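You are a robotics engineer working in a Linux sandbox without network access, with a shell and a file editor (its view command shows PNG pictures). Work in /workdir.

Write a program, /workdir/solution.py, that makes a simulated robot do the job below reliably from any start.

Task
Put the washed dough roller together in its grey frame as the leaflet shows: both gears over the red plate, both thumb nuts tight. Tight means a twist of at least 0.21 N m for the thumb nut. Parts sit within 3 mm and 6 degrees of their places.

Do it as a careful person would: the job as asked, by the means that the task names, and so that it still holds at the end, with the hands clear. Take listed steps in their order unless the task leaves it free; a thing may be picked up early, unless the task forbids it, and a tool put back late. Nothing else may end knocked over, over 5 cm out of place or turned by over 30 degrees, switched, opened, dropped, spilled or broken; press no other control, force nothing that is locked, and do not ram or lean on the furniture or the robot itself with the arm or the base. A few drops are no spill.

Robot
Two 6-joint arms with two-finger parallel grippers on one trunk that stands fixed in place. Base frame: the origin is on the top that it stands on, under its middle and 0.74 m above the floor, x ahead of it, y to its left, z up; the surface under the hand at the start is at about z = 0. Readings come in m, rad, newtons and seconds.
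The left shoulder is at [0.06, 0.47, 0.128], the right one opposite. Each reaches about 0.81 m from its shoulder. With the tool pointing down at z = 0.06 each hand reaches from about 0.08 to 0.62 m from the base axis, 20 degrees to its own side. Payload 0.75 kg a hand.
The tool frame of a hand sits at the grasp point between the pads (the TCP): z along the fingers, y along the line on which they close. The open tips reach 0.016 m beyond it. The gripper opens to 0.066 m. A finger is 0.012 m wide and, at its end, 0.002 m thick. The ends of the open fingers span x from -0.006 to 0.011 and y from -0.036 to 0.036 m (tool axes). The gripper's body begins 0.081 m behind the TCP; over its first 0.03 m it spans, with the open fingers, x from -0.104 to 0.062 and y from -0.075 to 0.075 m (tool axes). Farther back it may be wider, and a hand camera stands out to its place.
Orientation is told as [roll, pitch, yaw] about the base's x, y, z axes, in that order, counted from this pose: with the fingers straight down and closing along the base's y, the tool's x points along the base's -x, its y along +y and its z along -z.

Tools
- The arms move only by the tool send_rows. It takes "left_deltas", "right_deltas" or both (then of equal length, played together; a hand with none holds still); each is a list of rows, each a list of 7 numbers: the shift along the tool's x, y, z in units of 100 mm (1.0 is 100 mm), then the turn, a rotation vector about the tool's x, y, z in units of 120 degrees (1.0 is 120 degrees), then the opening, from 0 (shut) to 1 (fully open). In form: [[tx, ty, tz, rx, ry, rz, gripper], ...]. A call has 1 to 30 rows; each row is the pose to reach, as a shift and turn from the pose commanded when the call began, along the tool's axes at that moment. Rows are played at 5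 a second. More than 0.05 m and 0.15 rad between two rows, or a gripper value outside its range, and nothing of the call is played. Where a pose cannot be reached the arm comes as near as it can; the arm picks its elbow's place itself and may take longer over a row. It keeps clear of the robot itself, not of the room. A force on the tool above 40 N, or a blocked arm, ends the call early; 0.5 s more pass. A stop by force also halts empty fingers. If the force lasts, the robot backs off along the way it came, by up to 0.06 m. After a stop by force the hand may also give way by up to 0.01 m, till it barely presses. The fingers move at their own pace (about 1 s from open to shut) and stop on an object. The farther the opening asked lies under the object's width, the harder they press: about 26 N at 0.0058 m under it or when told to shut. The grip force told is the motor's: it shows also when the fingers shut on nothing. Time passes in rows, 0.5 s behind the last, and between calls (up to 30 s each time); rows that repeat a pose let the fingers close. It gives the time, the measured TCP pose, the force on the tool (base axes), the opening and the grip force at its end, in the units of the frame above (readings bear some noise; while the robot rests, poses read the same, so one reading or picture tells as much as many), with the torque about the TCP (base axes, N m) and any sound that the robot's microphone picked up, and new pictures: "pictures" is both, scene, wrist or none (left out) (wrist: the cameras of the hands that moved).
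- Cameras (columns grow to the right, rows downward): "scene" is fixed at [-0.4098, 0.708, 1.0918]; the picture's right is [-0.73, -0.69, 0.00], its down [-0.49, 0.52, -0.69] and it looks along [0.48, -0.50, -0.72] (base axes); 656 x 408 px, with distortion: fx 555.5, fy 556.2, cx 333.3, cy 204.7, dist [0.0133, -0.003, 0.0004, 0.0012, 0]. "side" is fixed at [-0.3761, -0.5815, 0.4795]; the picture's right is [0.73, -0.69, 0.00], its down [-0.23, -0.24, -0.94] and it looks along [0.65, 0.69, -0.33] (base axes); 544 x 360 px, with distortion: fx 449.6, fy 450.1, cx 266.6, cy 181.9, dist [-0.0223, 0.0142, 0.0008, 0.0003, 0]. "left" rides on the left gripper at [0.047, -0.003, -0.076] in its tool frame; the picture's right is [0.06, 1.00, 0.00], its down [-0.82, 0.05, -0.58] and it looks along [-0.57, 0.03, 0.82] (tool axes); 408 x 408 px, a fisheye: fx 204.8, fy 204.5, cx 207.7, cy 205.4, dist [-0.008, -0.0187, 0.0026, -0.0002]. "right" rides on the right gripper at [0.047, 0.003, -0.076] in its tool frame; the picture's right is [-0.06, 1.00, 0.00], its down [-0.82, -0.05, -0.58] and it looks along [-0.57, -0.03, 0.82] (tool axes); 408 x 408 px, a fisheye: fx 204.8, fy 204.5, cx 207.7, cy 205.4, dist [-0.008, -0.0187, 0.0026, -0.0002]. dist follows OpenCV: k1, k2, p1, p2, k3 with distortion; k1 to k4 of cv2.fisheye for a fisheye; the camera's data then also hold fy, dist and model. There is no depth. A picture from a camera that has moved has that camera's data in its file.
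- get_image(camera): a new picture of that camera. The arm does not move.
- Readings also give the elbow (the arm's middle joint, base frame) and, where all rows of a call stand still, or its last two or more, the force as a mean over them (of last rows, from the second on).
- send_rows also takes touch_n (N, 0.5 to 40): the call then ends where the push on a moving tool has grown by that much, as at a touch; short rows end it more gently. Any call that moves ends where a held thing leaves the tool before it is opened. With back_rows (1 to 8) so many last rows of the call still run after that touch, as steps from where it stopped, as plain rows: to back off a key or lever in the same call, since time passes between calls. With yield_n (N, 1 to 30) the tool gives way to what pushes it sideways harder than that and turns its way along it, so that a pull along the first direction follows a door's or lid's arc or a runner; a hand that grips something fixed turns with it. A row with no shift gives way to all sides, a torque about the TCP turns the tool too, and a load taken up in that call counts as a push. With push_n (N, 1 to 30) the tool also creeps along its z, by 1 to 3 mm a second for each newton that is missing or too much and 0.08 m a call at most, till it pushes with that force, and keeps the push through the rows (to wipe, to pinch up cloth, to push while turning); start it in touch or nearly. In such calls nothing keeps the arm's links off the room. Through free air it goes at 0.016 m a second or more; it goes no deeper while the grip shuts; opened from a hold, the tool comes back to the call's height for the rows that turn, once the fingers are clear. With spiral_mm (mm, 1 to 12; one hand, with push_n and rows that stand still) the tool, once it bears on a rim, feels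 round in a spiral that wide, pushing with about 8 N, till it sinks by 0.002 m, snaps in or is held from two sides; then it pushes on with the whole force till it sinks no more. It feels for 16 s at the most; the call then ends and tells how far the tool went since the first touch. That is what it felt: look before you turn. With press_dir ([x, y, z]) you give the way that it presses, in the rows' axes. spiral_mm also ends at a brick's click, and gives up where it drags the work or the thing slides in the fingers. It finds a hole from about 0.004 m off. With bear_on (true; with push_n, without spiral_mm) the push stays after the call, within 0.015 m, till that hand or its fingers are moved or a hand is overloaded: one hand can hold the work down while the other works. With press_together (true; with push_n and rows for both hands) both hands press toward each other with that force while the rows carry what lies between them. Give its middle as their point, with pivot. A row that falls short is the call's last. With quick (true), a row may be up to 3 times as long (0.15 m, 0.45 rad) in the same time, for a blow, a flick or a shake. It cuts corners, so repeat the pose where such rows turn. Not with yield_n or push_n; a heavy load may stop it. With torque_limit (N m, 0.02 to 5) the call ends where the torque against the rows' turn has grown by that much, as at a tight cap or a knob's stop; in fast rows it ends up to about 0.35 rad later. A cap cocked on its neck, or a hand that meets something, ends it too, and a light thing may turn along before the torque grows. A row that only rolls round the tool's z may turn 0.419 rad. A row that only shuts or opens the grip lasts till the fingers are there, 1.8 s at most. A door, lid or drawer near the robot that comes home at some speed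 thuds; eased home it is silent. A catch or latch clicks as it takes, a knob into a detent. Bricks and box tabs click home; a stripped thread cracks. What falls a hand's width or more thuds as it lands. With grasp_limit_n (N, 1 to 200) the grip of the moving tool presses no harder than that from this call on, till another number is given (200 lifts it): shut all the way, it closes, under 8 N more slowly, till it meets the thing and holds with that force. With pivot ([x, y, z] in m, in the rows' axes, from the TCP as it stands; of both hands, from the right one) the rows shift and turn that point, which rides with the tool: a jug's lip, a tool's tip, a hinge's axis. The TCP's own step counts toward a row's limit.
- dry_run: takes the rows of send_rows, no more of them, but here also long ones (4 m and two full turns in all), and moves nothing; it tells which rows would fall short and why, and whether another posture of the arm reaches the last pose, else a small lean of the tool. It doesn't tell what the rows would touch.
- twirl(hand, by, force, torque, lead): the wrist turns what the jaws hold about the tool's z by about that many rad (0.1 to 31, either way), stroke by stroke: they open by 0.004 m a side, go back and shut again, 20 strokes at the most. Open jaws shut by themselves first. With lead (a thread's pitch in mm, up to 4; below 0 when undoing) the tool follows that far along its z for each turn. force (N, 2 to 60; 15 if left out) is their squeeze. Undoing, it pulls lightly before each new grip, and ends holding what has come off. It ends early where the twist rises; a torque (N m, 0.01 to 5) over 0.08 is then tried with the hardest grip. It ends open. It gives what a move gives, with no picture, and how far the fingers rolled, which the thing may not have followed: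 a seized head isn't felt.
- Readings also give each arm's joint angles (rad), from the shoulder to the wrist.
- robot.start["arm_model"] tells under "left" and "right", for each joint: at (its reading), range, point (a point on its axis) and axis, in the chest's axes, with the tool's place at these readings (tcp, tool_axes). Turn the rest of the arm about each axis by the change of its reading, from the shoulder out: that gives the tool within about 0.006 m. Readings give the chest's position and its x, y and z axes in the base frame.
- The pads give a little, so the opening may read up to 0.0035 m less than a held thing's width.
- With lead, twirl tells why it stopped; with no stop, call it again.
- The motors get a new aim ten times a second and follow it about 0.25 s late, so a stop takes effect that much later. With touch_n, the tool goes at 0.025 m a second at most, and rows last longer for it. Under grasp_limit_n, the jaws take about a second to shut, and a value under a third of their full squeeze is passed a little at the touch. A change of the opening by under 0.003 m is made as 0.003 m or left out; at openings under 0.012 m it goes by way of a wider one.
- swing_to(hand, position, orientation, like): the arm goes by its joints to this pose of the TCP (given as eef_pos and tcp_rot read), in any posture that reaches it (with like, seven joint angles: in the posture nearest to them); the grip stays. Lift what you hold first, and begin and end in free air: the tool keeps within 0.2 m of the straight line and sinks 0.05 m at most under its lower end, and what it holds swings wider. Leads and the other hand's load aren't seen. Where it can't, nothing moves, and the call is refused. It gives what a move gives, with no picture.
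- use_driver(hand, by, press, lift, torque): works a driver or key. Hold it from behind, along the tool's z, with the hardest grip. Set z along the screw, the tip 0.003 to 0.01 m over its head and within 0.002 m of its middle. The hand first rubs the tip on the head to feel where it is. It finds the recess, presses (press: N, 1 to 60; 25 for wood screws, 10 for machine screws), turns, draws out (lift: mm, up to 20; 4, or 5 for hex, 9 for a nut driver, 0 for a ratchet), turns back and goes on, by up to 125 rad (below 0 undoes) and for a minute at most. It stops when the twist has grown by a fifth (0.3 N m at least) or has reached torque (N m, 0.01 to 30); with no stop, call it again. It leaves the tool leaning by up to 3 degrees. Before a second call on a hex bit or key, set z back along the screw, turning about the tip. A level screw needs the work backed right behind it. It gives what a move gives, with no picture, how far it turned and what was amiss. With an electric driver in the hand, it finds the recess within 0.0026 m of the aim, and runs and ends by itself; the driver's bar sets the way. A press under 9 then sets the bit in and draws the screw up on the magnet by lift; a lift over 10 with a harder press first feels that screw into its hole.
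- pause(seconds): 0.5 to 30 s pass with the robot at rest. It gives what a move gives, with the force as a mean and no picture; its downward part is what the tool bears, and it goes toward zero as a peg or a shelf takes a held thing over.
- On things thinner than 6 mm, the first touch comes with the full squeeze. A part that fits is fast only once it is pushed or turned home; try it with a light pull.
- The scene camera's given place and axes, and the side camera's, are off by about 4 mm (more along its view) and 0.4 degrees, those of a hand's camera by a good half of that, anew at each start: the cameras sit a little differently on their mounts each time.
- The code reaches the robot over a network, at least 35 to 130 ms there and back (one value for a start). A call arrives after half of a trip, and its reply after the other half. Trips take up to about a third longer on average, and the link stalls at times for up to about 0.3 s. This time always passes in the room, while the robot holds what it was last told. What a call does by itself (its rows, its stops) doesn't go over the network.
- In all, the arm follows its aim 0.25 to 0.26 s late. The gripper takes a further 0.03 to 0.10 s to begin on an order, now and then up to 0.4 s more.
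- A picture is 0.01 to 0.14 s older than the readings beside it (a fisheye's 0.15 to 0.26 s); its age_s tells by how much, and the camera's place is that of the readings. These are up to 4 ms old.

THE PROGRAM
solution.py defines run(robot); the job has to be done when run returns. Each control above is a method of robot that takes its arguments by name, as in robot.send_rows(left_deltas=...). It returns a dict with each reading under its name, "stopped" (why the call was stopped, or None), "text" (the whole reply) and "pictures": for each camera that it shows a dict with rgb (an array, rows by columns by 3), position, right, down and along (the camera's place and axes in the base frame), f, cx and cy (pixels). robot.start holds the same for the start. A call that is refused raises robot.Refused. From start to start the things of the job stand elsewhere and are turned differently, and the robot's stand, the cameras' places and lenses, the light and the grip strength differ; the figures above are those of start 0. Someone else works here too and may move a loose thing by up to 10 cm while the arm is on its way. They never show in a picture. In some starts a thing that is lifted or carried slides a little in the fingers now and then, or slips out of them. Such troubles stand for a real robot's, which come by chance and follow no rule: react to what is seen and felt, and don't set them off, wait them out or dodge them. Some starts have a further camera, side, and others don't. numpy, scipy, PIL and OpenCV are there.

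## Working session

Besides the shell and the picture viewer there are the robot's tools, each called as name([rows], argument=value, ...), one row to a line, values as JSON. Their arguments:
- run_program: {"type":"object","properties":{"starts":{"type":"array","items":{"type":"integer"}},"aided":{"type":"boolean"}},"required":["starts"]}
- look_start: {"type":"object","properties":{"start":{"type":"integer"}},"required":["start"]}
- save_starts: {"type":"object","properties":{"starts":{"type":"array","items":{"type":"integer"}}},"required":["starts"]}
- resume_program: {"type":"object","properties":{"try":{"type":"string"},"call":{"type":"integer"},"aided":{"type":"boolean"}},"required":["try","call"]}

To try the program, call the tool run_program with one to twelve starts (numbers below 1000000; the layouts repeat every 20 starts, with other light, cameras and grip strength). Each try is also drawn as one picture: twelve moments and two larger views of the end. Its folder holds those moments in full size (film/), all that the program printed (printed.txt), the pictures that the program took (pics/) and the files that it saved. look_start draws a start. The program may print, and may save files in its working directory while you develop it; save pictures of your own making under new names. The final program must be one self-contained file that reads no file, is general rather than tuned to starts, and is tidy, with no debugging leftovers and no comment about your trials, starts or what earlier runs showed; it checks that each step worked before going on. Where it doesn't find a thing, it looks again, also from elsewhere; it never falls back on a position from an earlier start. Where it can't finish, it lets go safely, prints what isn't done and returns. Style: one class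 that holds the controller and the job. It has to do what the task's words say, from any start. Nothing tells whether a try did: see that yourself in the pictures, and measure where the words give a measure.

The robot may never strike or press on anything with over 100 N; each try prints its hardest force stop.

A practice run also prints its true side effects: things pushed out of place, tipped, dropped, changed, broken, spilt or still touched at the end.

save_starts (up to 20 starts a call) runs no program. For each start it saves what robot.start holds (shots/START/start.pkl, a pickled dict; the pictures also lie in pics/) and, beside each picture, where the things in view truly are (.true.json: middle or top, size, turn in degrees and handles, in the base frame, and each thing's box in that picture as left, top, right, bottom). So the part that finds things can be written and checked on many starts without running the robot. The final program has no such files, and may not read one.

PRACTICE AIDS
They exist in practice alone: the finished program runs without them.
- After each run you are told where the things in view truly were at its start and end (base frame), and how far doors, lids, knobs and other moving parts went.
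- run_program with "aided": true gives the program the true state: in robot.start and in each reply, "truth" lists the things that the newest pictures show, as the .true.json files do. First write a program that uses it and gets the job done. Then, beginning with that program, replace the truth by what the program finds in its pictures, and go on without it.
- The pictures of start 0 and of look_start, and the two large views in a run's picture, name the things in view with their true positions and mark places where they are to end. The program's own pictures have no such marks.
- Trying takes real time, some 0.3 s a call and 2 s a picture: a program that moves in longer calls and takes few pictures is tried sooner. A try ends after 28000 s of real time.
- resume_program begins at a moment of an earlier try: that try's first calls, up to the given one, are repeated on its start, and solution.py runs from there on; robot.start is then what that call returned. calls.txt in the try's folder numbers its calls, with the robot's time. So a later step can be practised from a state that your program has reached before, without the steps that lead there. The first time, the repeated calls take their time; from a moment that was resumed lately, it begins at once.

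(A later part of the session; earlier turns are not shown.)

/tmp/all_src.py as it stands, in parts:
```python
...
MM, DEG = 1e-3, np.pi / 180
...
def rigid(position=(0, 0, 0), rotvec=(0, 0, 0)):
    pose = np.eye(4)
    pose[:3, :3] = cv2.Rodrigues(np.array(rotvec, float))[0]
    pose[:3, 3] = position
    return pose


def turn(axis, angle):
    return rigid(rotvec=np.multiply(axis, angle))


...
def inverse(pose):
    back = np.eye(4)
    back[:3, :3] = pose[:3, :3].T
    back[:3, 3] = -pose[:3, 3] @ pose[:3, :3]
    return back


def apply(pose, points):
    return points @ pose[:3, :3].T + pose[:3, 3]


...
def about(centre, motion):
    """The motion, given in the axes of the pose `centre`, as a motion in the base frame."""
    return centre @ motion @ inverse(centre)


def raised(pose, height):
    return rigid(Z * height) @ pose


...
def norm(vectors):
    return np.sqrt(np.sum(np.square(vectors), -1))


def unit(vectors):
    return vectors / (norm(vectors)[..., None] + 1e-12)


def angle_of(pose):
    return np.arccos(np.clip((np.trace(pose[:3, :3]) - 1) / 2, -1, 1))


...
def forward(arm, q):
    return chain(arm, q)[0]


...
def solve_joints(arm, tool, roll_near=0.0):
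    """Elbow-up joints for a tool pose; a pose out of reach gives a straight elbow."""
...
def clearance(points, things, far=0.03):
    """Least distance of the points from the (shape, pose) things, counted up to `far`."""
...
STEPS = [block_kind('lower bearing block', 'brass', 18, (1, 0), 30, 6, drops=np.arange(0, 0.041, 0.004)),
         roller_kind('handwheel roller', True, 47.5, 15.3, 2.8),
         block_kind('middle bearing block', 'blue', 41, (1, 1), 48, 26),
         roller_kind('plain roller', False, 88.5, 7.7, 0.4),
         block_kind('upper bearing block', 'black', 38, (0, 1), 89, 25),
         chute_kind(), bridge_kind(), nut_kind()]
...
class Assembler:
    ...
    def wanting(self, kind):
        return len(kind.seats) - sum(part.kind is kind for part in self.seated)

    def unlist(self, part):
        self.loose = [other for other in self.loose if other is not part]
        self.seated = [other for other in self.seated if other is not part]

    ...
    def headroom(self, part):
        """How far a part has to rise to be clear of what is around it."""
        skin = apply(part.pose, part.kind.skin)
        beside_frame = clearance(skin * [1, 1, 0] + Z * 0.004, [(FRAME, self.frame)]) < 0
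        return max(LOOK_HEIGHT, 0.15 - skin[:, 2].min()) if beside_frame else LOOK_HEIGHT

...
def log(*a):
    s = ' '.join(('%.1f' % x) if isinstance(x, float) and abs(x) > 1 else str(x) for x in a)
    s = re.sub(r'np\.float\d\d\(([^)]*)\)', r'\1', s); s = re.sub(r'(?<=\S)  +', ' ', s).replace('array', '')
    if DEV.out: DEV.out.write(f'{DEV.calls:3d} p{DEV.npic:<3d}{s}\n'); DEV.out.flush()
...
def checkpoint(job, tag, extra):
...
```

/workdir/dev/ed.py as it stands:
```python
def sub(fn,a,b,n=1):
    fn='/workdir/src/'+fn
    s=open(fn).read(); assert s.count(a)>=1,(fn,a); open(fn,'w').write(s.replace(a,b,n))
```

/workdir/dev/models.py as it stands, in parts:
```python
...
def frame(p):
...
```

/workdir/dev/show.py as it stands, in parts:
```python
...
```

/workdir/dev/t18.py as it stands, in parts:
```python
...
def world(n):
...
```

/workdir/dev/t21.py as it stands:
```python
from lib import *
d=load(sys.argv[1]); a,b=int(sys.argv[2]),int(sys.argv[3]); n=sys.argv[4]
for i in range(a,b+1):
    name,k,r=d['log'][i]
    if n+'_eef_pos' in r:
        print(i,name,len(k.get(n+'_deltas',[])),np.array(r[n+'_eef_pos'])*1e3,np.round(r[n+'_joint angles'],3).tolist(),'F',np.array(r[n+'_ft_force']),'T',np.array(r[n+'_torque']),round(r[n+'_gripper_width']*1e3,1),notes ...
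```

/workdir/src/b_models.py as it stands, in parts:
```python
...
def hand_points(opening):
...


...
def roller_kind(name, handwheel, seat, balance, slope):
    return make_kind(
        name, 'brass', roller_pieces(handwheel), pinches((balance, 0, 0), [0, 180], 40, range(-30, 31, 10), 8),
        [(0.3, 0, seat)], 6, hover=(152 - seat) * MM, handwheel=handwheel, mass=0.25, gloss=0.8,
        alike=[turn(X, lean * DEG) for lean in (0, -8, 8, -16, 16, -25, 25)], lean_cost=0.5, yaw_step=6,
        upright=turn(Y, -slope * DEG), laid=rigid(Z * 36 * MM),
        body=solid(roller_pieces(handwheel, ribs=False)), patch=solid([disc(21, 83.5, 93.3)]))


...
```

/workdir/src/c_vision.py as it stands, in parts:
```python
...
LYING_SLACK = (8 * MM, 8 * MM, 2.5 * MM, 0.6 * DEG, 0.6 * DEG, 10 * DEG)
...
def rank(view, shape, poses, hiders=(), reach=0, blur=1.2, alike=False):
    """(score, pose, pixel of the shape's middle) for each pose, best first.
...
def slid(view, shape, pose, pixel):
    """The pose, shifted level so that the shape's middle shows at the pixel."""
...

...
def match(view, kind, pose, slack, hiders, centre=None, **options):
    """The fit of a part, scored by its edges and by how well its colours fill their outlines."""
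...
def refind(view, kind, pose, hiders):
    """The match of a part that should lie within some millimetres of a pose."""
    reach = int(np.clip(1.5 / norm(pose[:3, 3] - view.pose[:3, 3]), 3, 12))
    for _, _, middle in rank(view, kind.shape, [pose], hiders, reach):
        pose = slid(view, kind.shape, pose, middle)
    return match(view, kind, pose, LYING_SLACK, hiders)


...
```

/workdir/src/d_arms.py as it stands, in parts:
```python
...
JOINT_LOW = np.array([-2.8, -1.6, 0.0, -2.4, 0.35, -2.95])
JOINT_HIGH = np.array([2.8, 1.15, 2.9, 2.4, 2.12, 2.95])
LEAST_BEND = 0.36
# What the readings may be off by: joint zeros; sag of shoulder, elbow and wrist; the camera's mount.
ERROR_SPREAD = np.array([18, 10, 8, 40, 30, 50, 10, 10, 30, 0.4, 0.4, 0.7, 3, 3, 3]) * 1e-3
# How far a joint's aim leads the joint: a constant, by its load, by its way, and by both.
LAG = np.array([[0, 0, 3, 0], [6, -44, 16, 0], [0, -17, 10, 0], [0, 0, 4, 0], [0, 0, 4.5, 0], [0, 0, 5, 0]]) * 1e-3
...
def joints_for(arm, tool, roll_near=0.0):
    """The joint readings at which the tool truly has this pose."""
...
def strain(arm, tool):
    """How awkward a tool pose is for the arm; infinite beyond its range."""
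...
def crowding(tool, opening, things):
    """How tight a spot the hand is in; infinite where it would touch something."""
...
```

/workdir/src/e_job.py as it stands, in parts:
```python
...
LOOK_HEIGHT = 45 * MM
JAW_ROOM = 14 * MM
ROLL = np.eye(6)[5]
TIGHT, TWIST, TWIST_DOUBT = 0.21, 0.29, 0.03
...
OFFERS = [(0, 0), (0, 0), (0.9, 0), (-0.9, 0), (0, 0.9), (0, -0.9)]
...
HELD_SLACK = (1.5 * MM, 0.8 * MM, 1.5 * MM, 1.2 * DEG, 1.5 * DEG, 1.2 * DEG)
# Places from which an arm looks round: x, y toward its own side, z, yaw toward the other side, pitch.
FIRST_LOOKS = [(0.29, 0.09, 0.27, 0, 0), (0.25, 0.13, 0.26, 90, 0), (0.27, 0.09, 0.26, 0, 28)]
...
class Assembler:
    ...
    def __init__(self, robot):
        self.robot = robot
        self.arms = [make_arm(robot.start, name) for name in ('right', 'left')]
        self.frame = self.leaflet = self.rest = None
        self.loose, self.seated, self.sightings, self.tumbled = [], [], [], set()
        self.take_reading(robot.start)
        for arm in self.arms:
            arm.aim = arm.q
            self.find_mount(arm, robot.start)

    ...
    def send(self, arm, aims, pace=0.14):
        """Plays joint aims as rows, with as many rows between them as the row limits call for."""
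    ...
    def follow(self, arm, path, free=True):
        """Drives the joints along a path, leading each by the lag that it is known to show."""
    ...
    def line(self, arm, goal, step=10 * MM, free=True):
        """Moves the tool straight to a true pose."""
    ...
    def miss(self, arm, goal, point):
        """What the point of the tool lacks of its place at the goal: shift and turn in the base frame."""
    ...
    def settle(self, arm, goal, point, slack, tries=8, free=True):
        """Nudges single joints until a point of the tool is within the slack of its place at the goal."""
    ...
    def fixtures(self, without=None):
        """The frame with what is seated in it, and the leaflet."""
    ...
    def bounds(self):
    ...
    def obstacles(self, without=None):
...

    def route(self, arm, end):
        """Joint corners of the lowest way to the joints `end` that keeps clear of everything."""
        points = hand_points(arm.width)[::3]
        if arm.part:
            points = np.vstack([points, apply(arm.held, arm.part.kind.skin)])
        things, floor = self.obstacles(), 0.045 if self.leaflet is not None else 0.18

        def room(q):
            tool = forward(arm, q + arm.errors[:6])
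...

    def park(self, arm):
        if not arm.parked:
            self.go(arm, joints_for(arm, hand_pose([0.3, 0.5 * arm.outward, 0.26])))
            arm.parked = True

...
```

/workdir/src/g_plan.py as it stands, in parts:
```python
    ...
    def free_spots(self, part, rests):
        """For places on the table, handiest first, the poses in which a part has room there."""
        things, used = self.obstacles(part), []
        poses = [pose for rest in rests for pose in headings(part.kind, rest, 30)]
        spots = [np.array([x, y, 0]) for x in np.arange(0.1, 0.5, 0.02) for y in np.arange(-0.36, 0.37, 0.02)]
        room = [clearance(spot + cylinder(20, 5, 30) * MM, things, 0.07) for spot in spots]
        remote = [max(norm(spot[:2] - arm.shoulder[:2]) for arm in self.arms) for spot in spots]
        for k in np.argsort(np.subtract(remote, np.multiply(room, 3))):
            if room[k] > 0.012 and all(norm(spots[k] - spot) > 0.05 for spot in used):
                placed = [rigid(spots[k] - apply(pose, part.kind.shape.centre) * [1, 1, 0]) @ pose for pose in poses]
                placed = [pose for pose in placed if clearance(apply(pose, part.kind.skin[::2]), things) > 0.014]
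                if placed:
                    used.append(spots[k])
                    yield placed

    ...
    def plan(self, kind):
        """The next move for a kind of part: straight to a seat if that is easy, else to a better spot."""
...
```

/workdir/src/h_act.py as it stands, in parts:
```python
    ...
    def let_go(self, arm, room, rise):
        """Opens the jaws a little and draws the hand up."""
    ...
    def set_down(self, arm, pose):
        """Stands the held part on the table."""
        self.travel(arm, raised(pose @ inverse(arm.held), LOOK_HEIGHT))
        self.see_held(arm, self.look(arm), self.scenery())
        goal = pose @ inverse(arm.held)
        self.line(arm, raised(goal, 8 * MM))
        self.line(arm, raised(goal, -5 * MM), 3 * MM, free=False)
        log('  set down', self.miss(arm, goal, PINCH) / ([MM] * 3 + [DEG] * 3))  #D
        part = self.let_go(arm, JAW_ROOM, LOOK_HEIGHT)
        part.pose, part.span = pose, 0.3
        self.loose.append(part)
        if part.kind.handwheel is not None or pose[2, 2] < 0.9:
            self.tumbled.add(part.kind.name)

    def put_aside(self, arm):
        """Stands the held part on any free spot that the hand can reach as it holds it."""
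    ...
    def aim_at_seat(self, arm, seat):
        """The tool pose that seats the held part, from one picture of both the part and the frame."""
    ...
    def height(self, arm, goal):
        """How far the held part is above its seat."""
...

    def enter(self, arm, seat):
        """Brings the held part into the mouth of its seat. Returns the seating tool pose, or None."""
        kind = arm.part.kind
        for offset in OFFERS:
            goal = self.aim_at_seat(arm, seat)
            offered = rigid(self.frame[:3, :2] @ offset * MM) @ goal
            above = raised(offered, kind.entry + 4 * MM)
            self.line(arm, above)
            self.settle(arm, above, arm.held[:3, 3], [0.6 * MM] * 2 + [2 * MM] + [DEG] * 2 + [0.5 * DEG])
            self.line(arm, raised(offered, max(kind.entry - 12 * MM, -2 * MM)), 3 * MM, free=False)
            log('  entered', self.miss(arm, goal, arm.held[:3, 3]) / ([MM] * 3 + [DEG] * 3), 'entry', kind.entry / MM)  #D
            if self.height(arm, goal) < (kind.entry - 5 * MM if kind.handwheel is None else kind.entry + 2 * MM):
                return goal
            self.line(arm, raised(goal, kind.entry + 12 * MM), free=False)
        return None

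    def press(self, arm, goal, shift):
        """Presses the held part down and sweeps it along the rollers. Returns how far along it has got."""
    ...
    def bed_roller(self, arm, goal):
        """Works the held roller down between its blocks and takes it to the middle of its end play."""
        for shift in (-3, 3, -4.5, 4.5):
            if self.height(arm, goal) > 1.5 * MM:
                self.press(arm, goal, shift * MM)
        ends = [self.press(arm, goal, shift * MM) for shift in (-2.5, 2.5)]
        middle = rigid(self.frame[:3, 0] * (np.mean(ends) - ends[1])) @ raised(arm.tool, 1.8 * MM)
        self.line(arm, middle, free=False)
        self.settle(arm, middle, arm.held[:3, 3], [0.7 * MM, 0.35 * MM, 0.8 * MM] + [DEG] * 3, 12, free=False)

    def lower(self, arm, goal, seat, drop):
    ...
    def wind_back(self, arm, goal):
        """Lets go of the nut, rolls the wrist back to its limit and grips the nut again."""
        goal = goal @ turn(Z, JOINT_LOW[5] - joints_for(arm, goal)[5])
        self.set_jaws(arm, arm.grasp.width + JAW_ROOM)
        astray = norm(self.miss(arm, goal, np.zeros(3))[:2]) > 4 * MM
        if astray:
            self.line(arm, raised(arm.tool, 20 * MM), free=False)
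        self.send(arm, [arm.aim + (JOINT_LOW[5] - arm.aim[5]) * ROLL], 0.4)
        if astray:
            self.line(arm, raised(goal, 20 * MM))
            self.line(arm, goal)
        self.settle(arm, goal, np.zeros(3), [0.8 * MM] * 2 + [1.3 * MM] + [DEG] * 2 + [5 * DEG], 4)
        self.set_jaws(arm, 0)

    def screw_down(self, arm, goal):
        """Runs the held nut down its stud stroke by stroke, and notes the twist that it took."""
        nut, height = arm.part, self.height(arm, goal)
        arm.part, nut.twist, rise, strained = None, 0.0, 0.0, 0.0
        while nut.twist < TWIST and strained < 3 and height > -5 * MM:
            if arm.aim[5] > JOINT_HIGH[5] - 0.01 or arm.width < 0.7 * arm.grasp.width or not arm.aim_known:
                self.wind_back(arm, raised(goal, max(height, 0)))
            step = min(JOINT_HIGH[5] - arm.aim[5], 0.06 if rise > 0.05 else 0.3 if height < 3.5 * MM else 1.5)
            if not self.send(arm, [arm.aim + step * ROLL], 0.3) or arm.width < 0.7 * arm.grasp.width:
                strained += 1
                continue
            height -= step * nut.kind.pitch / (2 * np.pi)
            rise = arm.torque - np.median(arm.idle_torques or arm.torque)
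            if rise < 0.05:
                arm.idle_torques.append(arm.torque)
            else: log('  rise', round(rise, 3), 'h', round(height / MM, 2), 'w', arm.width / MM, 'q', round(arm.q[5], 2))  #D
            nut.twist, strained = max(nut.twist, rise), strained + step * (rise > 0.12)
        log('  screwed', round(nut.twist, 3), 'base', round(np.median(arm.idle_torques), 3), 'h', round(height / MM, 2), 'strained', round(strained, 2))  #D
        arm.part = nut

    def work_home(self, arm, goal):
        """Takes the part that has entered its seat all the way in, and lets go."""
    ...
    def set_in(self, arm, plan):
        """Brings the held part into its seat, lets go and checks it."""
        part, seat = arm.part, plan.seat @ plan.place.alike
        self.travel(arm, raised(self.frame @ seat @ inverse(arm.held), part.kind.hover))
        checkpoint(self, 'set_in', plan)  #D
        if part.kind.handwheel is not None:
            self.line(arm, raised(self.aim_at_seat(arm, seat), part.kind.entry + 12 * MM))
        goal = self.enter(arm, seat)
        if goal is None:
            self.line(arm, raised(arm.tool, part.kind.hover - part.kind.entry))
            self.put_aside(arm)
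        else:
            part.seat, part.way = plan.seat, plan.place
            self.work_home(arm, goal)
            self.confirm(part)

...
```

```bash
cd /workdir && F='CHECKPOINT|frame 0'; awk '$1>=98 && $1<=200' runs/014_start36/log.txt | grep -E "entered|pressed|seated|settle|check|rework" | cut -c1-110 | head -48; for s in 20 22 28 29 31 32 33 34 38; do grep -B2 -A1 -E 'pressed 2.5' runs/014_start$s/log.txt | awk '/pressed|settle/{gsub(/[\[\]]/," "); printf "%s %s y%s z%s | ", substr($3,1,1),$4,$6,$7} END{print ""}'; done; cd dev; python t21.py 014_start34 91 94 left
```

```text
104 p30   settle 6 [ 0.3 -0.4 -1. 0. -0.7 -0.2]
105 p30   entered [-0.9 1.4 -0.3 0.4 0.1 0.2] entry 6.0
106 p30   pressed -2.5 [-0.6 0.3 -0.2 0.8 0. 0.2]
107 p30   pressed 2.5 [-0.7 1.5 -0.5 -0.1 -0.1 0.2]
120 p30   settle 12 [ 0.3 0.2 1.6 -0.3 -0.1 -0.4]
120 p30   seated [-0.3 1.1 -0.6 -0.4 -0.2 -0.2]
125 p31   check handwheel roller 0.69 0.0 0.56 0.61 [ 0.4 -1.6 -1.4 0.3 0.5 0.1]
127 p32   check handwheel roller 0.75 0.2 0.74 0.76 [ 1.2 -0.1 0.9 -0. -0. 0.2]
133 p33   settle 1 [ 0.5 -0.9 0.6 -0.8 -0.1 0.1]
141 p35   settle 1 [-0.3 -0.4 1.1 -0.3 0.2 -0.1]
142 p35   entered [ -0.2 1.2 -68.2 0.3 0.1 -0.1] entry 80.0
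144 p35   pressed -1.5 [-0.3 1.3 -2.8 0.7 0.1 -0.1]
145 p35   pressed 3.0 [-1.1 1. -0.7 0.1 0.3 0.2]
145 p35   seated [-1.1 1. -0.7 0.1 0.3 0.2]
150 p36   check middle bearing block 0.67 0.94 0.67 0.91 [-0.2 0.3 -0.2 -0.1 0.2 0.5]
159 p38   settle 1 [ 0.4 -0.1 0.8 -0.1 0.1 0.1]
167 p40   settle 0 [ 0.5 0. -1. -0.1 0.1 -0.1]
168 p40   entered [ -0.1 0.3 -68.1 -0.1 0.2 -0.1] entry 80.0
170 p40   pressed 1.5 [-0.8 0.4 -4.6 -0.7 0.4 -0.1]
171 p40   pressed 3.0 [-0.7 0.3 -4.6 -1. 0.4 0.1]
172 p40   pressed -3.0 [-1.1 0.1 -5. 0.1 0.1 0.1]
172 p40   seated [-1.1 0.1 -5. 0.1 0.1 0.1]
177 p41   check middle bearing block 0.63 0.84 0.63 0.8 [ 0.4 -0.4 5.5 -0.3 1. 0.5]
179 p42   check middle bearing block 0.72 0.55 0.62 0.62 [ 0.1 -0.3 5.3 -0. 0.4 0.8]
181 p43   check middle bearing block 0.67 0.78 0.67 0.84 [ 0.3 -0.1 5. -0. 0.2 -0.4]
181 p43 ! rework handwheel roller
188 p44   settle 1 [ 0.3 0.1 -0.4 -0.3 -0.2 -0. ]
191 p44   pressed -2.5 [ 0.3 0.1 0.1 0.4 -0. -0.1]
192 p44   pressed 2.5 [ 0.2 0.2 -0.1 -0.3 0.1 -0.1]
p -2.5 y-0.2 z-0.2 | p 2.5 y2.1 z-0.4 | s 12 y-0.2 z1.4 | p 3.0 y0.1 z0.5 | p -2.5 y-1.4 z0.5 | p 2.5 y0.2 z0.4 | s 12 y-0.4 z1.5 | 
p -3.0 y-0.8 z-0.9 | p -2.5 y-0.6 z-0.8 | p 2.5 y1.5 z-0.7 | s 12 y-0.5 z1. | p 3.0 y0.1 z0.5 | p -2.5 y-1.5 z0.1 | p 2.5 y0.3 z0.3 | s 12 y-0.3 z1.1 | 
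p -2.5 y-1.1 z-0.2 | p 2.5 y1.6 z-0.1 | s 12 y-0.1 z1.5 | p -2.5 y-0.8 z0.5 | p 2.5 y1.7 z0.6 | s 1 y-0.2 z0.6 | 
p -2.5 y-1.2 z-0.4 | p 2.5 y1.1 z-0.7 | s 3 y0.1 z0.7 | p -3.0 y-0.9 z-0.6 | p -2.5 y-1. z-0.8 | p 2.5 y1.5 z-0.2 | s 3 y-0.1 z0.4 | 
p -2.5 y-0.5 z-0.6 | p 2.5 y1.8 z-0.7 | s 12 y-0.4 z1.5 | p 3.0 y2.1 z-0.2 | p -2.5 y-0.4 z-0.3 | p 2.5 y2.1 z-0.4 | s 2 y-0.1 z0.7 | 
p -2.5 y0.5 z-0.2 | p 2.5 y1.3 z-0. | s 2 y-0.3 z0.4 | p -2.5 y-1. z0.5 | p 2.5 y1.6 z0.4 | s 12 y-0.1 z1.3 | 
p -2.5 y-1. z-0.2 | p 2.5 y1.5 z-0.1 | s 12 y0. z1.1 | p -2.5 y-0.8 z-0.4 | p 2.5 y1.3 z-0.1 | s 12 y-0.6 z1.2 | 
p -2.5 y-0.3 z0. | p 2.5 y1.3 z-0. | s 12 y-0.7 z1.7 | p -3.0 y-1.2 z-0.1 | p -2.5 y-1.2 z-0. | p 2.5 y1.1 z-0.3 | s 12 y0.4 z1.8 | 
p -2.5 y-0.1 z-0.2 | p 2.5 y1.3 z-0.1 | s 12 y-0.1 z1.1 | p -2.5 y-0.3 z-0.5 | p 2.5 y1.4 z-0.3 | s 12 y-0.2 z1.8 | 
91 send_rows 2 [ 203.6  361.    77.6] [0.298, -0.52, 0.0, 2.616, 0.368, 1.038, -1.674] F [-1.   1.2  7.8] T [ 0.09  0.23 -0.11] 54.1 
92 send_rows 5 [ 204.2  359.7   51.2] [0.298, -0.433, 0.0, 2.667, 0.407, 0.92, -1.738] F [-0.8  0.2  8. ] T [ 0.07  0.24 -0.16] 54.1 left hand out of reach, approached as far as the arm can: row 4 (row 4: the arm would meet the robot's body; short by 0.005 m and 0.0 rad)
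93 swing_to 0 [ 203.8  360.5   50.5] [0.297, -0.431, 0.0, 2.669, 0.407, 0.92, -1.742] F [-5.6  3.  -3.6] T [-0.05 -0.22  0.09] 54.1 
94 send_rows 2 [ 205.9  360.2   46.3] [0.297, -0.415, 0.0, 2.674, 0.412, 0.892, -1.745] F [ 1.   2.5  7.2] T [ 0.05  0.22 -0.14] 54.1 left hand out of reach, approached as far as the arm can: row 1 (row 1: the arm would meet the robot's body; short by 0.005 m and 0.0 rad)
```

```bash
cd /workdir/dev && python show.py 014_start36 19 3 1 no 100,60,300,230 && cp ../v/a.png ../v/b1.png && python show.py 014_start38 50 3 1 no 100,60,300,230 && cp ../v/a.png ../v/b2.png && python show.py 014_start36 59 3 1 no 100,60,300,230 && cp ../v/a.png ../v/b3.png && python - <<'E'
import cv2,numpy as np
cv2.imwrite('/workdir/v/a.png',np.hstack([cv2.imread(f'/workdir/v/b{i}.png') for i in (1,2,3)]))
E
grep -h 'close look' ../runs/014*/log.txt | grep -v False | awk '{print $NF}' | sort -n | awk '{a[NR]=$1} END{for(i=1;i<=NR;i+=8) printf "%s ",a[i]; print NR}'; grep -E 'errors|^ *[0-9]+ p[0-9]+ +frame \[' ../runs/014_start3[68]/log.txt | cut -c1-250
```

```text
-5.2 -2.0 -1.4 -1.3 -1.0 -0.7 -0.6 -0.5 -0.2 -0.0 0.1 0.3 0.5 0.8 1.4 33.6 35.1 35.5 141
../runs/014_start36/log.txt: 40 p18 frame [ 218.3 18.5 0. -0. -0. -1587.5] rms [ 0.2 0.8 1. 0.3 1. 0.8 0.7 0.7 0.2 0.4 0.7 0.5 0.5 0.6 0.4 0.9]
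../runs/014_start36/log.txt: 40 p18 errors right [-23.8 -6.9 1.7 22.1 44.9 24.3 1.9 -0.2 -3.1 -0. -0.1 0.3 1.3 3.1 2.3]
../runs/014_start36/log.txt: 40 p18 errors left [-20.5 -8.3 4. 10.6 -35.6 -3.9 4.2 2.8 0.9 0.4 -0. -0.2 1.2 -0.3 -1.4]
../runs/014_start38/log.txt: 40 p18 frame [ 318.9 -29. 0. 0. 0. -1566.5] rms [ 0.5 0.8 1. 0.4 0.4 0.7 1. 1. 0.3 0.5 0.4 0.4 0.6 0.6 0.4 0.6]
../runs/014_start38/log.txt: 40 p18 errors right [ 20.3 8.3 1.2 -42.1 -7.4 10.3 0.2 2.5 6.7 0.5 0.1 0.2 -1.9 -1.5 -2.6]
../runs/014_start38/log.txt: 40 p18 errors left [ -6.1 7.7 -5.2 29.2 24.1 -23.1 -4.4 -3.2 1.3 -0.2 0.2 0.3 0.8 0.8 1.1]
```

View /workdir/v/a.png

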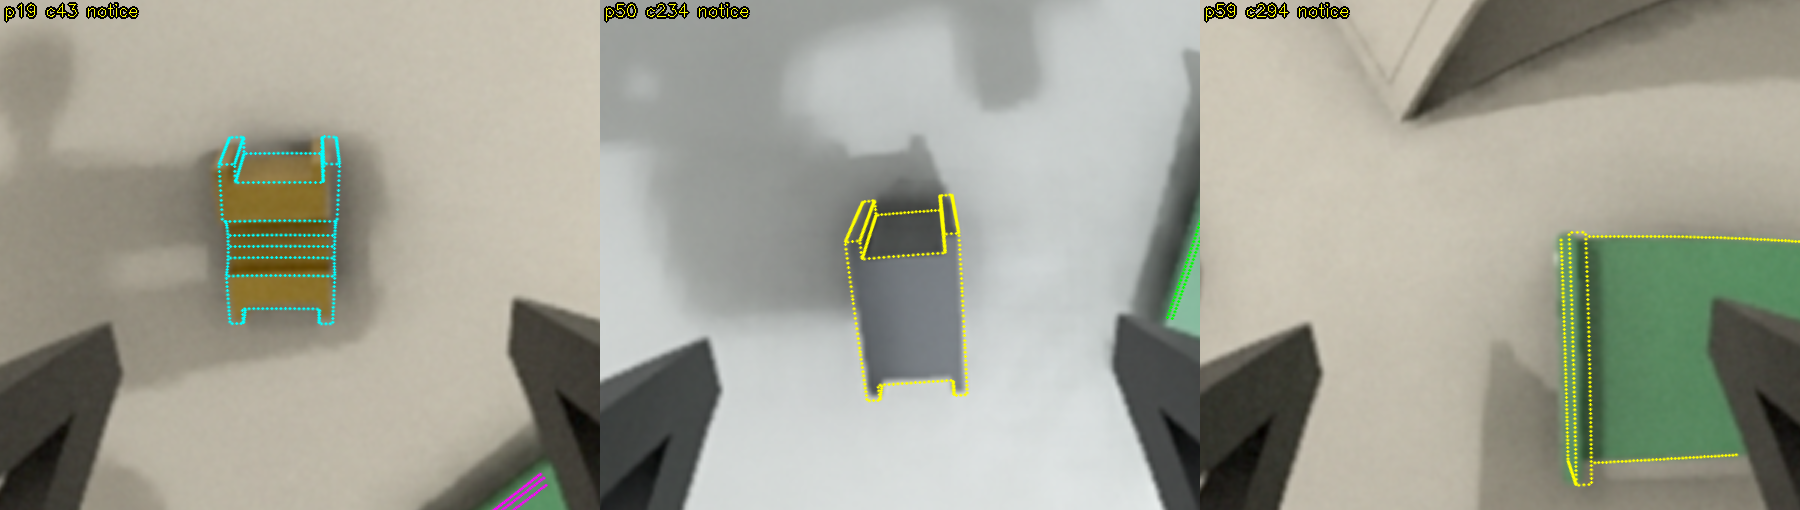

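```bash
cd /workdir/dev && python - <<'E'
from ed import sub
sub('c_vision.py',"""    for _, _, middle in rank(view, kind.shape, [pose], hiders, reach):
        pose = slid(view, kind.shape, pose, middle)
    return match(view, kind, pose, LYING_SLACK, hiders)
""","""    centre = rigid(apply(pose, kind.shape.centre))
    poses = [about(centre, turn(Z, yaw * DEG)) @ pose for yaw in (0, -4, 4, -9, 9)]
    guesses = [slid(view, kind.shape, guess, middle) for _, guess, middle in rank(view, kind.shape, poses, hiders, reach)]
    return max((match(view, kind, guess, LYING_SLACK, hiders) for guess in guesses[:3] or [pose]),
               key=lambda found: found.score)
""")
sub('b_models.py',"[(0.3, 0, seat)]","[(0.6, 0, seat)]")
sub('d_arms.py',"[2.8, 1.15, 2.9,","[2.8, 1.15, 2.7,")
s=open('/workdir/src/e_job.py').read()
a=s.index('    def route(self'); b=s.index('    def park(self')
s=s[:a]+'''    def climbs(self, arm, q):
        """Ways up from some joints, as lists of joints, lowest first: straight, slanting outward, leaning back."""
        tool = forward(arm, q)
        outward = unit((tool - (np.eye(4) if self.frame is None else self.frame))[:3, 3] * [1, 1, 0])
        for up, out, lean in CLIMBS:
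            shifts = np.linspace(np.zeros(3), Z * up + outward * out, int(up / 0.02) + 1)
            steps = [solve_joints(arm, rigid(shift) @ tool, q[5]) for shift in shifts]
            steps.append(steps[-1] + lean * np.array([0, -1, 0, 0, 0.6, 0]))
            low = np.maximum(JOINT_LOW, np.eye(6)[2] * (arm.crank + LEAST_BEND) + JOINT_LOW)
            yield list(np.clip(steps, np.minimum(low, q), np.maximum(JOINT_HIGH, q)))

    def route(self, arm, end):
        """Joints along the lowest way to the joints `end` that keeps clear of everything."""
        points = hand_points(arm.width)[::3]
        if arm.part:
            points = np.vstack([points, apply(arm.held, arm.part.kind.skin)])
        things, floor = self.obstacles(), 0.045 if self.leaflet is not None else 0.18

        def room(q):
            tool = forward(arm, q + arm.errors[:6])
            placed = apply(tool, points)
            return min(clearance(placed, things), placed[:, 2].min() - floor), tool[:3, 3]

        def lack(path, enough=np.inf):
            \"\"\"The most that a path lacks of the room wanted, which grows with the distance from its ends.\"\"\"
            most = 0.0
            for a, b in zip(path, path[1:]):
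                for q in np.linspace(a, b, int(np.abs(b - a) @ JOINT_SWEEP / 0.02) + 2)[1:]:
                    if most < enough:
                        gap, place = room(q)
                        most = max(most, min(0.022, *(g - 2 * MM + 0.2 * norm(place - p) for g, p in ends)) - gap)
            return most

        ends, least, best = [room(arm.q), room(end)], np.inf, None
        ups, downs = ([(lack(path), path) for path in self.climbs(arm, q)] for q in (arm.q, end))
        for i, j in sorted(itertools.product(range(len(CLIMBS)), repeat=2), key=sum):
            (up_lack, up), (down_lack, down) = ups[i], downs[j]
            if max(up_lack, down_lack) < least - MM:
                most = max(up_lack, down_lack, lack([up[-1], down[-1]], least - MM))
                if most < least - MM:
                    least, best = most, up[1:] + down[::-1]
        if least > 4 * MM: log('  route short by', round(least / MM, 1), 'ends', [round(g / MM, 1) for g, p in ends], 'gap', round(min(clearance(apply(forward(arm, q + arm.errors[:6]), points), things) for a, b in zip(best, best[1:]) for q in np.linspace(a, b, 25)) / MM, 1))  #D
        return best

    def travel(self, arm, goal):
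        """Goes through free air to a true tool pose, once the other arm is out of the way."""
        for other in self.arms:
            if other is not arm:
                self.park(other)
        self.go(arm, joints_for(arm, goal))

    def go(self, arm, end):
        for _ in range(3):
            if self.follow(arm, self.route(arm, end)):
                return
            self.line(arm, raised(arm.tool, 0.03), free=False)
        raise RuntimeError('the %s hand is blocked on its way' % arm.name)

'''+s[b:]
s=s.replace("low = np.maximum(JOINT_LOW, np.eye(6)[2] * (arm.crank + LEAST_BEND) + JOINT_LOW)","low = JOINT_LOW + np.eye(6)[2] * (arm.crank + LEAST_BEND)")
s=s.replace("# Places from which","""# Ways to start or end a journey: how far up, how far away from the frame, and how far the arm leans back.
CLIMBS = [(0, 0, 0), (0.02, 0, 0), (0.04, 0, 0), (0.04, 0.015, 0), (0, 0, 0.15), (0.07, 0, 0), (0.07, 0.03, 0),
          (0.04, 0, 0.2), (0.11, 0, 0), (0.11, 0.04, 0), (0, 0, 0.45), (0.08, 0.03, 0.25), (0.14, 0.04, 0.3)]
# Places from which""")
open('/workdir/src/e_job.py','w').write(s)
sub('d_arms.py',"LEAST_BEND = 0.36\n","LEAST_BEND = 0.36\n# About how far the hand moves when a joint turns by one radian.\nJOINT_SWEEP = np.array([0.5, 0.5, 0.3, 0.2, 0.2, 0.1])\n")

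sub('h_act.py','''    def enter(self, arm, seat):
        """Brings the held part into the mouth of its seat. Returns the seating tool pose, or None."""
        kind = arm.part.kind
        for offset in OFFERS:
            goal = self.aim_at_seat(arm, seat)
            offered = rigid(self.frame[:3, :2] @ offset * MM) @ goal
            above = raised(offered, kind.entry + 4 * MM)
            self.line(arm, above)
            self.settle(arm, above, arm.held[:3, 3], [0.6 * MM] * 2 + [2 * MM] + [DEG] * 2 + [0.5 * DEG])
''','''    def can_seat(self, arm, seat):
        """Whether the hand can take the part to its seat the way that the part now lies in it."""
        part, goal = arm.part, self.frame @ seat @ inverse(arm.held)
        lowest = raised(goal, part.way.drop + 2 * MM)
        cost = strain(arm, lowest) + strain(arm, raised(goal, part.kind.entry + 12 * MM))
        return cost + crowding(lowest, arm.width + 4 * MM, self.fixtures() + self.bounds()) < np.inf

    def enter(self, arm, seat):
        """Brings the held part into the mouth of its seat. Returns the seating tool pose, or None."""
        kind = arm.part.kind
        for offset in OFFERS:
            goal = self.aim_at_seat(arm, seat)
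            offered = rigid(self.frame[:3, :2] @ offset * MM) @ goal
            above = raised(offered, kind.entry + 4 * MM)
            if not self.can_seat(arm, seat) or not self.line(arm, above):
                break
            self.settle(arm, above, arm.held[:3, 3], [0.6 * MM] * 2 + [2 * MM] + [DEG] * 2 + [0.5 * DEG])
            if norm(self.miss(arm, above, arm.held[:3, 3])[:2]) > 4 * MM:
                break
''')
sub('h_act.py','''        part, seat = arm.part, plan.seat @ plan.place.alike
        self.travel(arm, raised(self.frame @ seat @ inverse(arm.held), part.kind.hover))
        checkpoint(self, 'set_in', plan)  #D
        if part.kind.handwheel is not None:
            self.line(arm, raised(self.aim_at_seat(arm, seat), part.kind.entry + 12 * MM))
        goal = self.enter(arm, seat)
        if goal is None:
            self.line(arm, raised(arm.tool, part.kind.hover - part.kind.entry))
            self.put_aside(arm)
        else:
            part.seat, part.way = plan.seat, plan.place
            self.work_home(arm, goal)
''','''        part, seat, goal = arm.part, plan.seat @ plan.place.alike, None
        part.seat, part.way = plan.seat, plan.place
        if self.can_seat(arm, seat):
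            self.travel(arm, raised(self.frame @ seat @ inverse(arm.held), part.kind.hover))
            checkpoint(self, 'set_in', plan)  #D
            if part.kind.handwheel is not None:
                self.line(arm, raised(self.aim_at_seat(arm, seat), part.kind.entry + 12 * MM))
            goal = self.enter(arm, seat)
        if goal is None:
            log('! put aside', self.can_seat(arm, seat))  #D
            self.put_aside(arm)
        else:
            self.work_home(arm, goal)
''')
sub('h_act.py','''        ends = [self.press(arm, goal, shift * MM) for shift in (-2.5, 2.5)]
        middle = rigid(self.frame[:3, 0] * (np.mean(ends) - ends[1])) @ raised(arm.tool, 1.8 * MM)
        self.line(arm, middle, free=False)
        self.settle(arm, middle, arm.held[:3, 3], [0.7 * MM, 0.35 * MM, 0.8 * MM] + [DEG] * 3, 12, free=False)
''','''        ends = [self.press(arm, goal, shift * MM) for shift in (-3.2, 3.2)]
        middle = rigid(self.frame[:3, 0] * (np.mean(ends) / 2 - ends[1])) @ raised(arm.tool, 2.5 * MM)
        self.line(arm, raised(middle, MM), free=False)
        self.settle(arm, middle, arm.held[:3, 3], [0.8 * MM, 0.3 * MM, 2.5 * MM] + [DEG] * 3, 12, free=False)
''')
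sub('h_act.py','''        arm.part, nut.twist, rise, strained = None, 0.0, 0.0, 0.0
        while nut.twist < TWIST and strained < 3 and height > -5 * MM:
            if arm.aim[5] > JOINT_HIGH[5] - 0.01 or arm.width < 0.7 * arm.grasp.width or not arm.aim_known:
                self.wind_back(arm, raised(goal, max(height, 0)))
''','''        arm.part, nut.twist, rise, strained = None, 0.0, 0.0, 0.0
        slide = arm.held @ arm.grasp.tool
        goal, arm.held = goal @ slide, inverse(arm.grasp.tool)
        if norm(slide[:2, 3]) > 1.5 * MM or angle_of(slide) > 3 * DEG:
            self.wind_back(arm, raised(goal, height))
        while nut.twist < TWIST and strained < 3 and height > -5 * MM:
            if arm.aim[5] > JOINT_HIGH[5] - 0.01 or arm.width < 0.7 * arm.grasp.width or not arm.aim_known:
                self.wind_back(arm, raised(goal, max(height, 0)))
''')
sub('h_act.py','''        self.send(arm, [arm.aim + (JOINT_LOW[5] - arm.aim[5]) * ROLL], 0.4)
        if astray:
            self.line(arm, raised(goal, 20 * MM))
            self.line(arm, goal)
''','''            self.line(arm, raised(goal, 20 * MM) @ turn(Z, arm.q[5] - JOINT_LOW[5]))
        self.send(arm, [arm.aim + (JOINT_LOW[5] - arm.aim[5]) * ROLL], 0.4)
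        if astray:
            self.line(arm, goal)
''')
sub('h_act.py',"""        astray = norm(self.miss(arm, goal, np.zeros(3))[:2]) > 4 * MM
""","""        astray = norm(self.miss(arm, goal, np.zeros(3))[:2]) > 3 * MM or arm.tool[:3, 2] @ goal[:3, 2] < np.cos(3 * DEG)
""")
sub('h_act.py','''        part = self.let_go(arm, JAW_ROOM, LOOK_HEIGHT)
        part.pose, part.span = pose, 0.3
''','''        if self.height(arm, goal) > 8 * MM:
            self.barred.append((arm.part.kind.body, pose))
            self.line(arm, raised(arm.tool, LOOK_HEIGHT))
            return self.put_aside(arm)
        part = self.let_go(arm, JAW_ROOM, LOOK_HEIGHT)
        part.pose, part.span = pose, 0.3
''')
sub('h_act.py','''        self.loose.append(part)
        if part.kind.handwheel is not None or pose[2, 2] < 0.9:
            self.tumbled.add(part.kind.name)
''','''        if part.kind.handwheel is not None or pose[2, 2] < 0.9:
            self.tumbled.add(part.kind.name)
        return self.loose.append(part)
''')
sub('g_plan.py',"things, used = self.obstacles(part), []","things, used = self.obstacles(part) + self.barred, []")
sub('e_job.py',"self.loose, self.seated, self.sightings, self.tumbled = [], [], [], set()","self.loose, self.seated, self.sightings, self.barred, self.tumbled = [], [], [], [], set()")
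E
cd .. && python build.py dev && cd dev && (python t18.py 0 1 2 3 4 5 6 7 8 9 > /tmp/a.txt & python t18.py 10 11 12 13 14 15 16 17 18 19 > /tmp/b.txt; wait; cat /tmp/a.txt /tmp/b.txt | cut -d'|' -f2,4 | tr '\n' ';'; grep -c -E 'NONE|\?' /tmp/a.txt /tmp/b.txt)
```

```text
1838 lines
 L0/10 | L0/0 ; rL0/0 R0/9 | L0/8 ; L0/10 | L0/0 ; L0/10 | L0/0 ; L0/9 | L0/0 ; rL0/0 R0/9 | L0/8 ; L0/10 | L0/0 ; L0/9 | L0/0 ; L0/9 | L0/0 ; L0/10 | L0/0 ; L0/11 | L0/1 ; L1/9 | L0/0 ; L0/10 | L0/0 ; L0/9 | L0/0 ; L1/10 | L0/0 ; L1/9 | L0/0 ; L0/10 | L0/0 ; L1/9 | L0/0 ; L0/9 | L0/0 ; L1/9 | L0/0 ;/tmp/a.txt:0
/tmp/b.txt:0
```

```bash
cd /workdir/dev && cat > t22.py <<'E'
from t18 import *
import lib
msgs=[]
lib.log=lambda *a: msgs.append(a)
for n in map(int,sys.argv[1:]):
    job=world(n); out=[]; T=0
    def r(arm,goal,tag):
        global T
        del msgs[:]; t=time.time(); e=joints_for(arm,goal); p=job.route(arm,e); T+=time.time()-t
        arm.q=e; arm.tool=goal
        if msgs: out.append('%s:%s/%s'%(tag,msgs[0][1],msgs[0][-1]))
    for k in STEPS:
        for i in range(6):
            if not job.wanting(k): break
            p=job.plan(k); arm=p.pick.arm; arm.width=.066; arm.part=None
            r(arm,raised(p.part.pose@p.pick.alike@p.pick.grasp.tool,job.headroom(p.part)),'to '+k.name[:3])
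            job.unlist(p.part); arm.part=p.part; arm.held=inverse(p.pick.grasp.tool); arm.width=p.pick.grasp.width
            if p.spot is not None:
                r(arm,raised(p.spot@p.place.alike@p.pick.grasp.tool,LOOK_HEIGHT),'rel '+k.name[:3]); p.part.pose=p.spot; job.loose.append(p.part); arm.part=None; continue
            r(arm,raised(job.frame@p.seat@p.place.alike@p.pick.grasp.tool,k.hover),k.name[:3])
            p.part.pose=job.frame@p.seat; p.part.seat=p.seat; job.seated.append(p.part); arm.part=None
    print(n,' '.join(out),'%.1fs'%T,flush=True)
E
(python t22.py 0 1 2 3 4 5 > /tmp/a.txt & python t22.py 10 14 16 17 18 19 > /tmp/b.txt; wait; cat /tmp/a.txt /tmp/b.txt)
```

```text
0 dou:4.6/5.8 dou:5.0/5.2 19.6s
1  20.5s
2  15.2s
3 dou:9.2/5.8 to thu:6.0/8.6 22.6s
4  16.3s
5  15.0s
10 dou:4.7/5.8 to thu:6.7/10.1 14.6s
14  15.5s
16 dou:5.6/5.8 to thu:9.6/10.3 19.8s
17 dou:6.5/5.8 to bri:10.6/10.4 17.2s
18 dou:4.7/5.8 14.8s
19  17.4s
```

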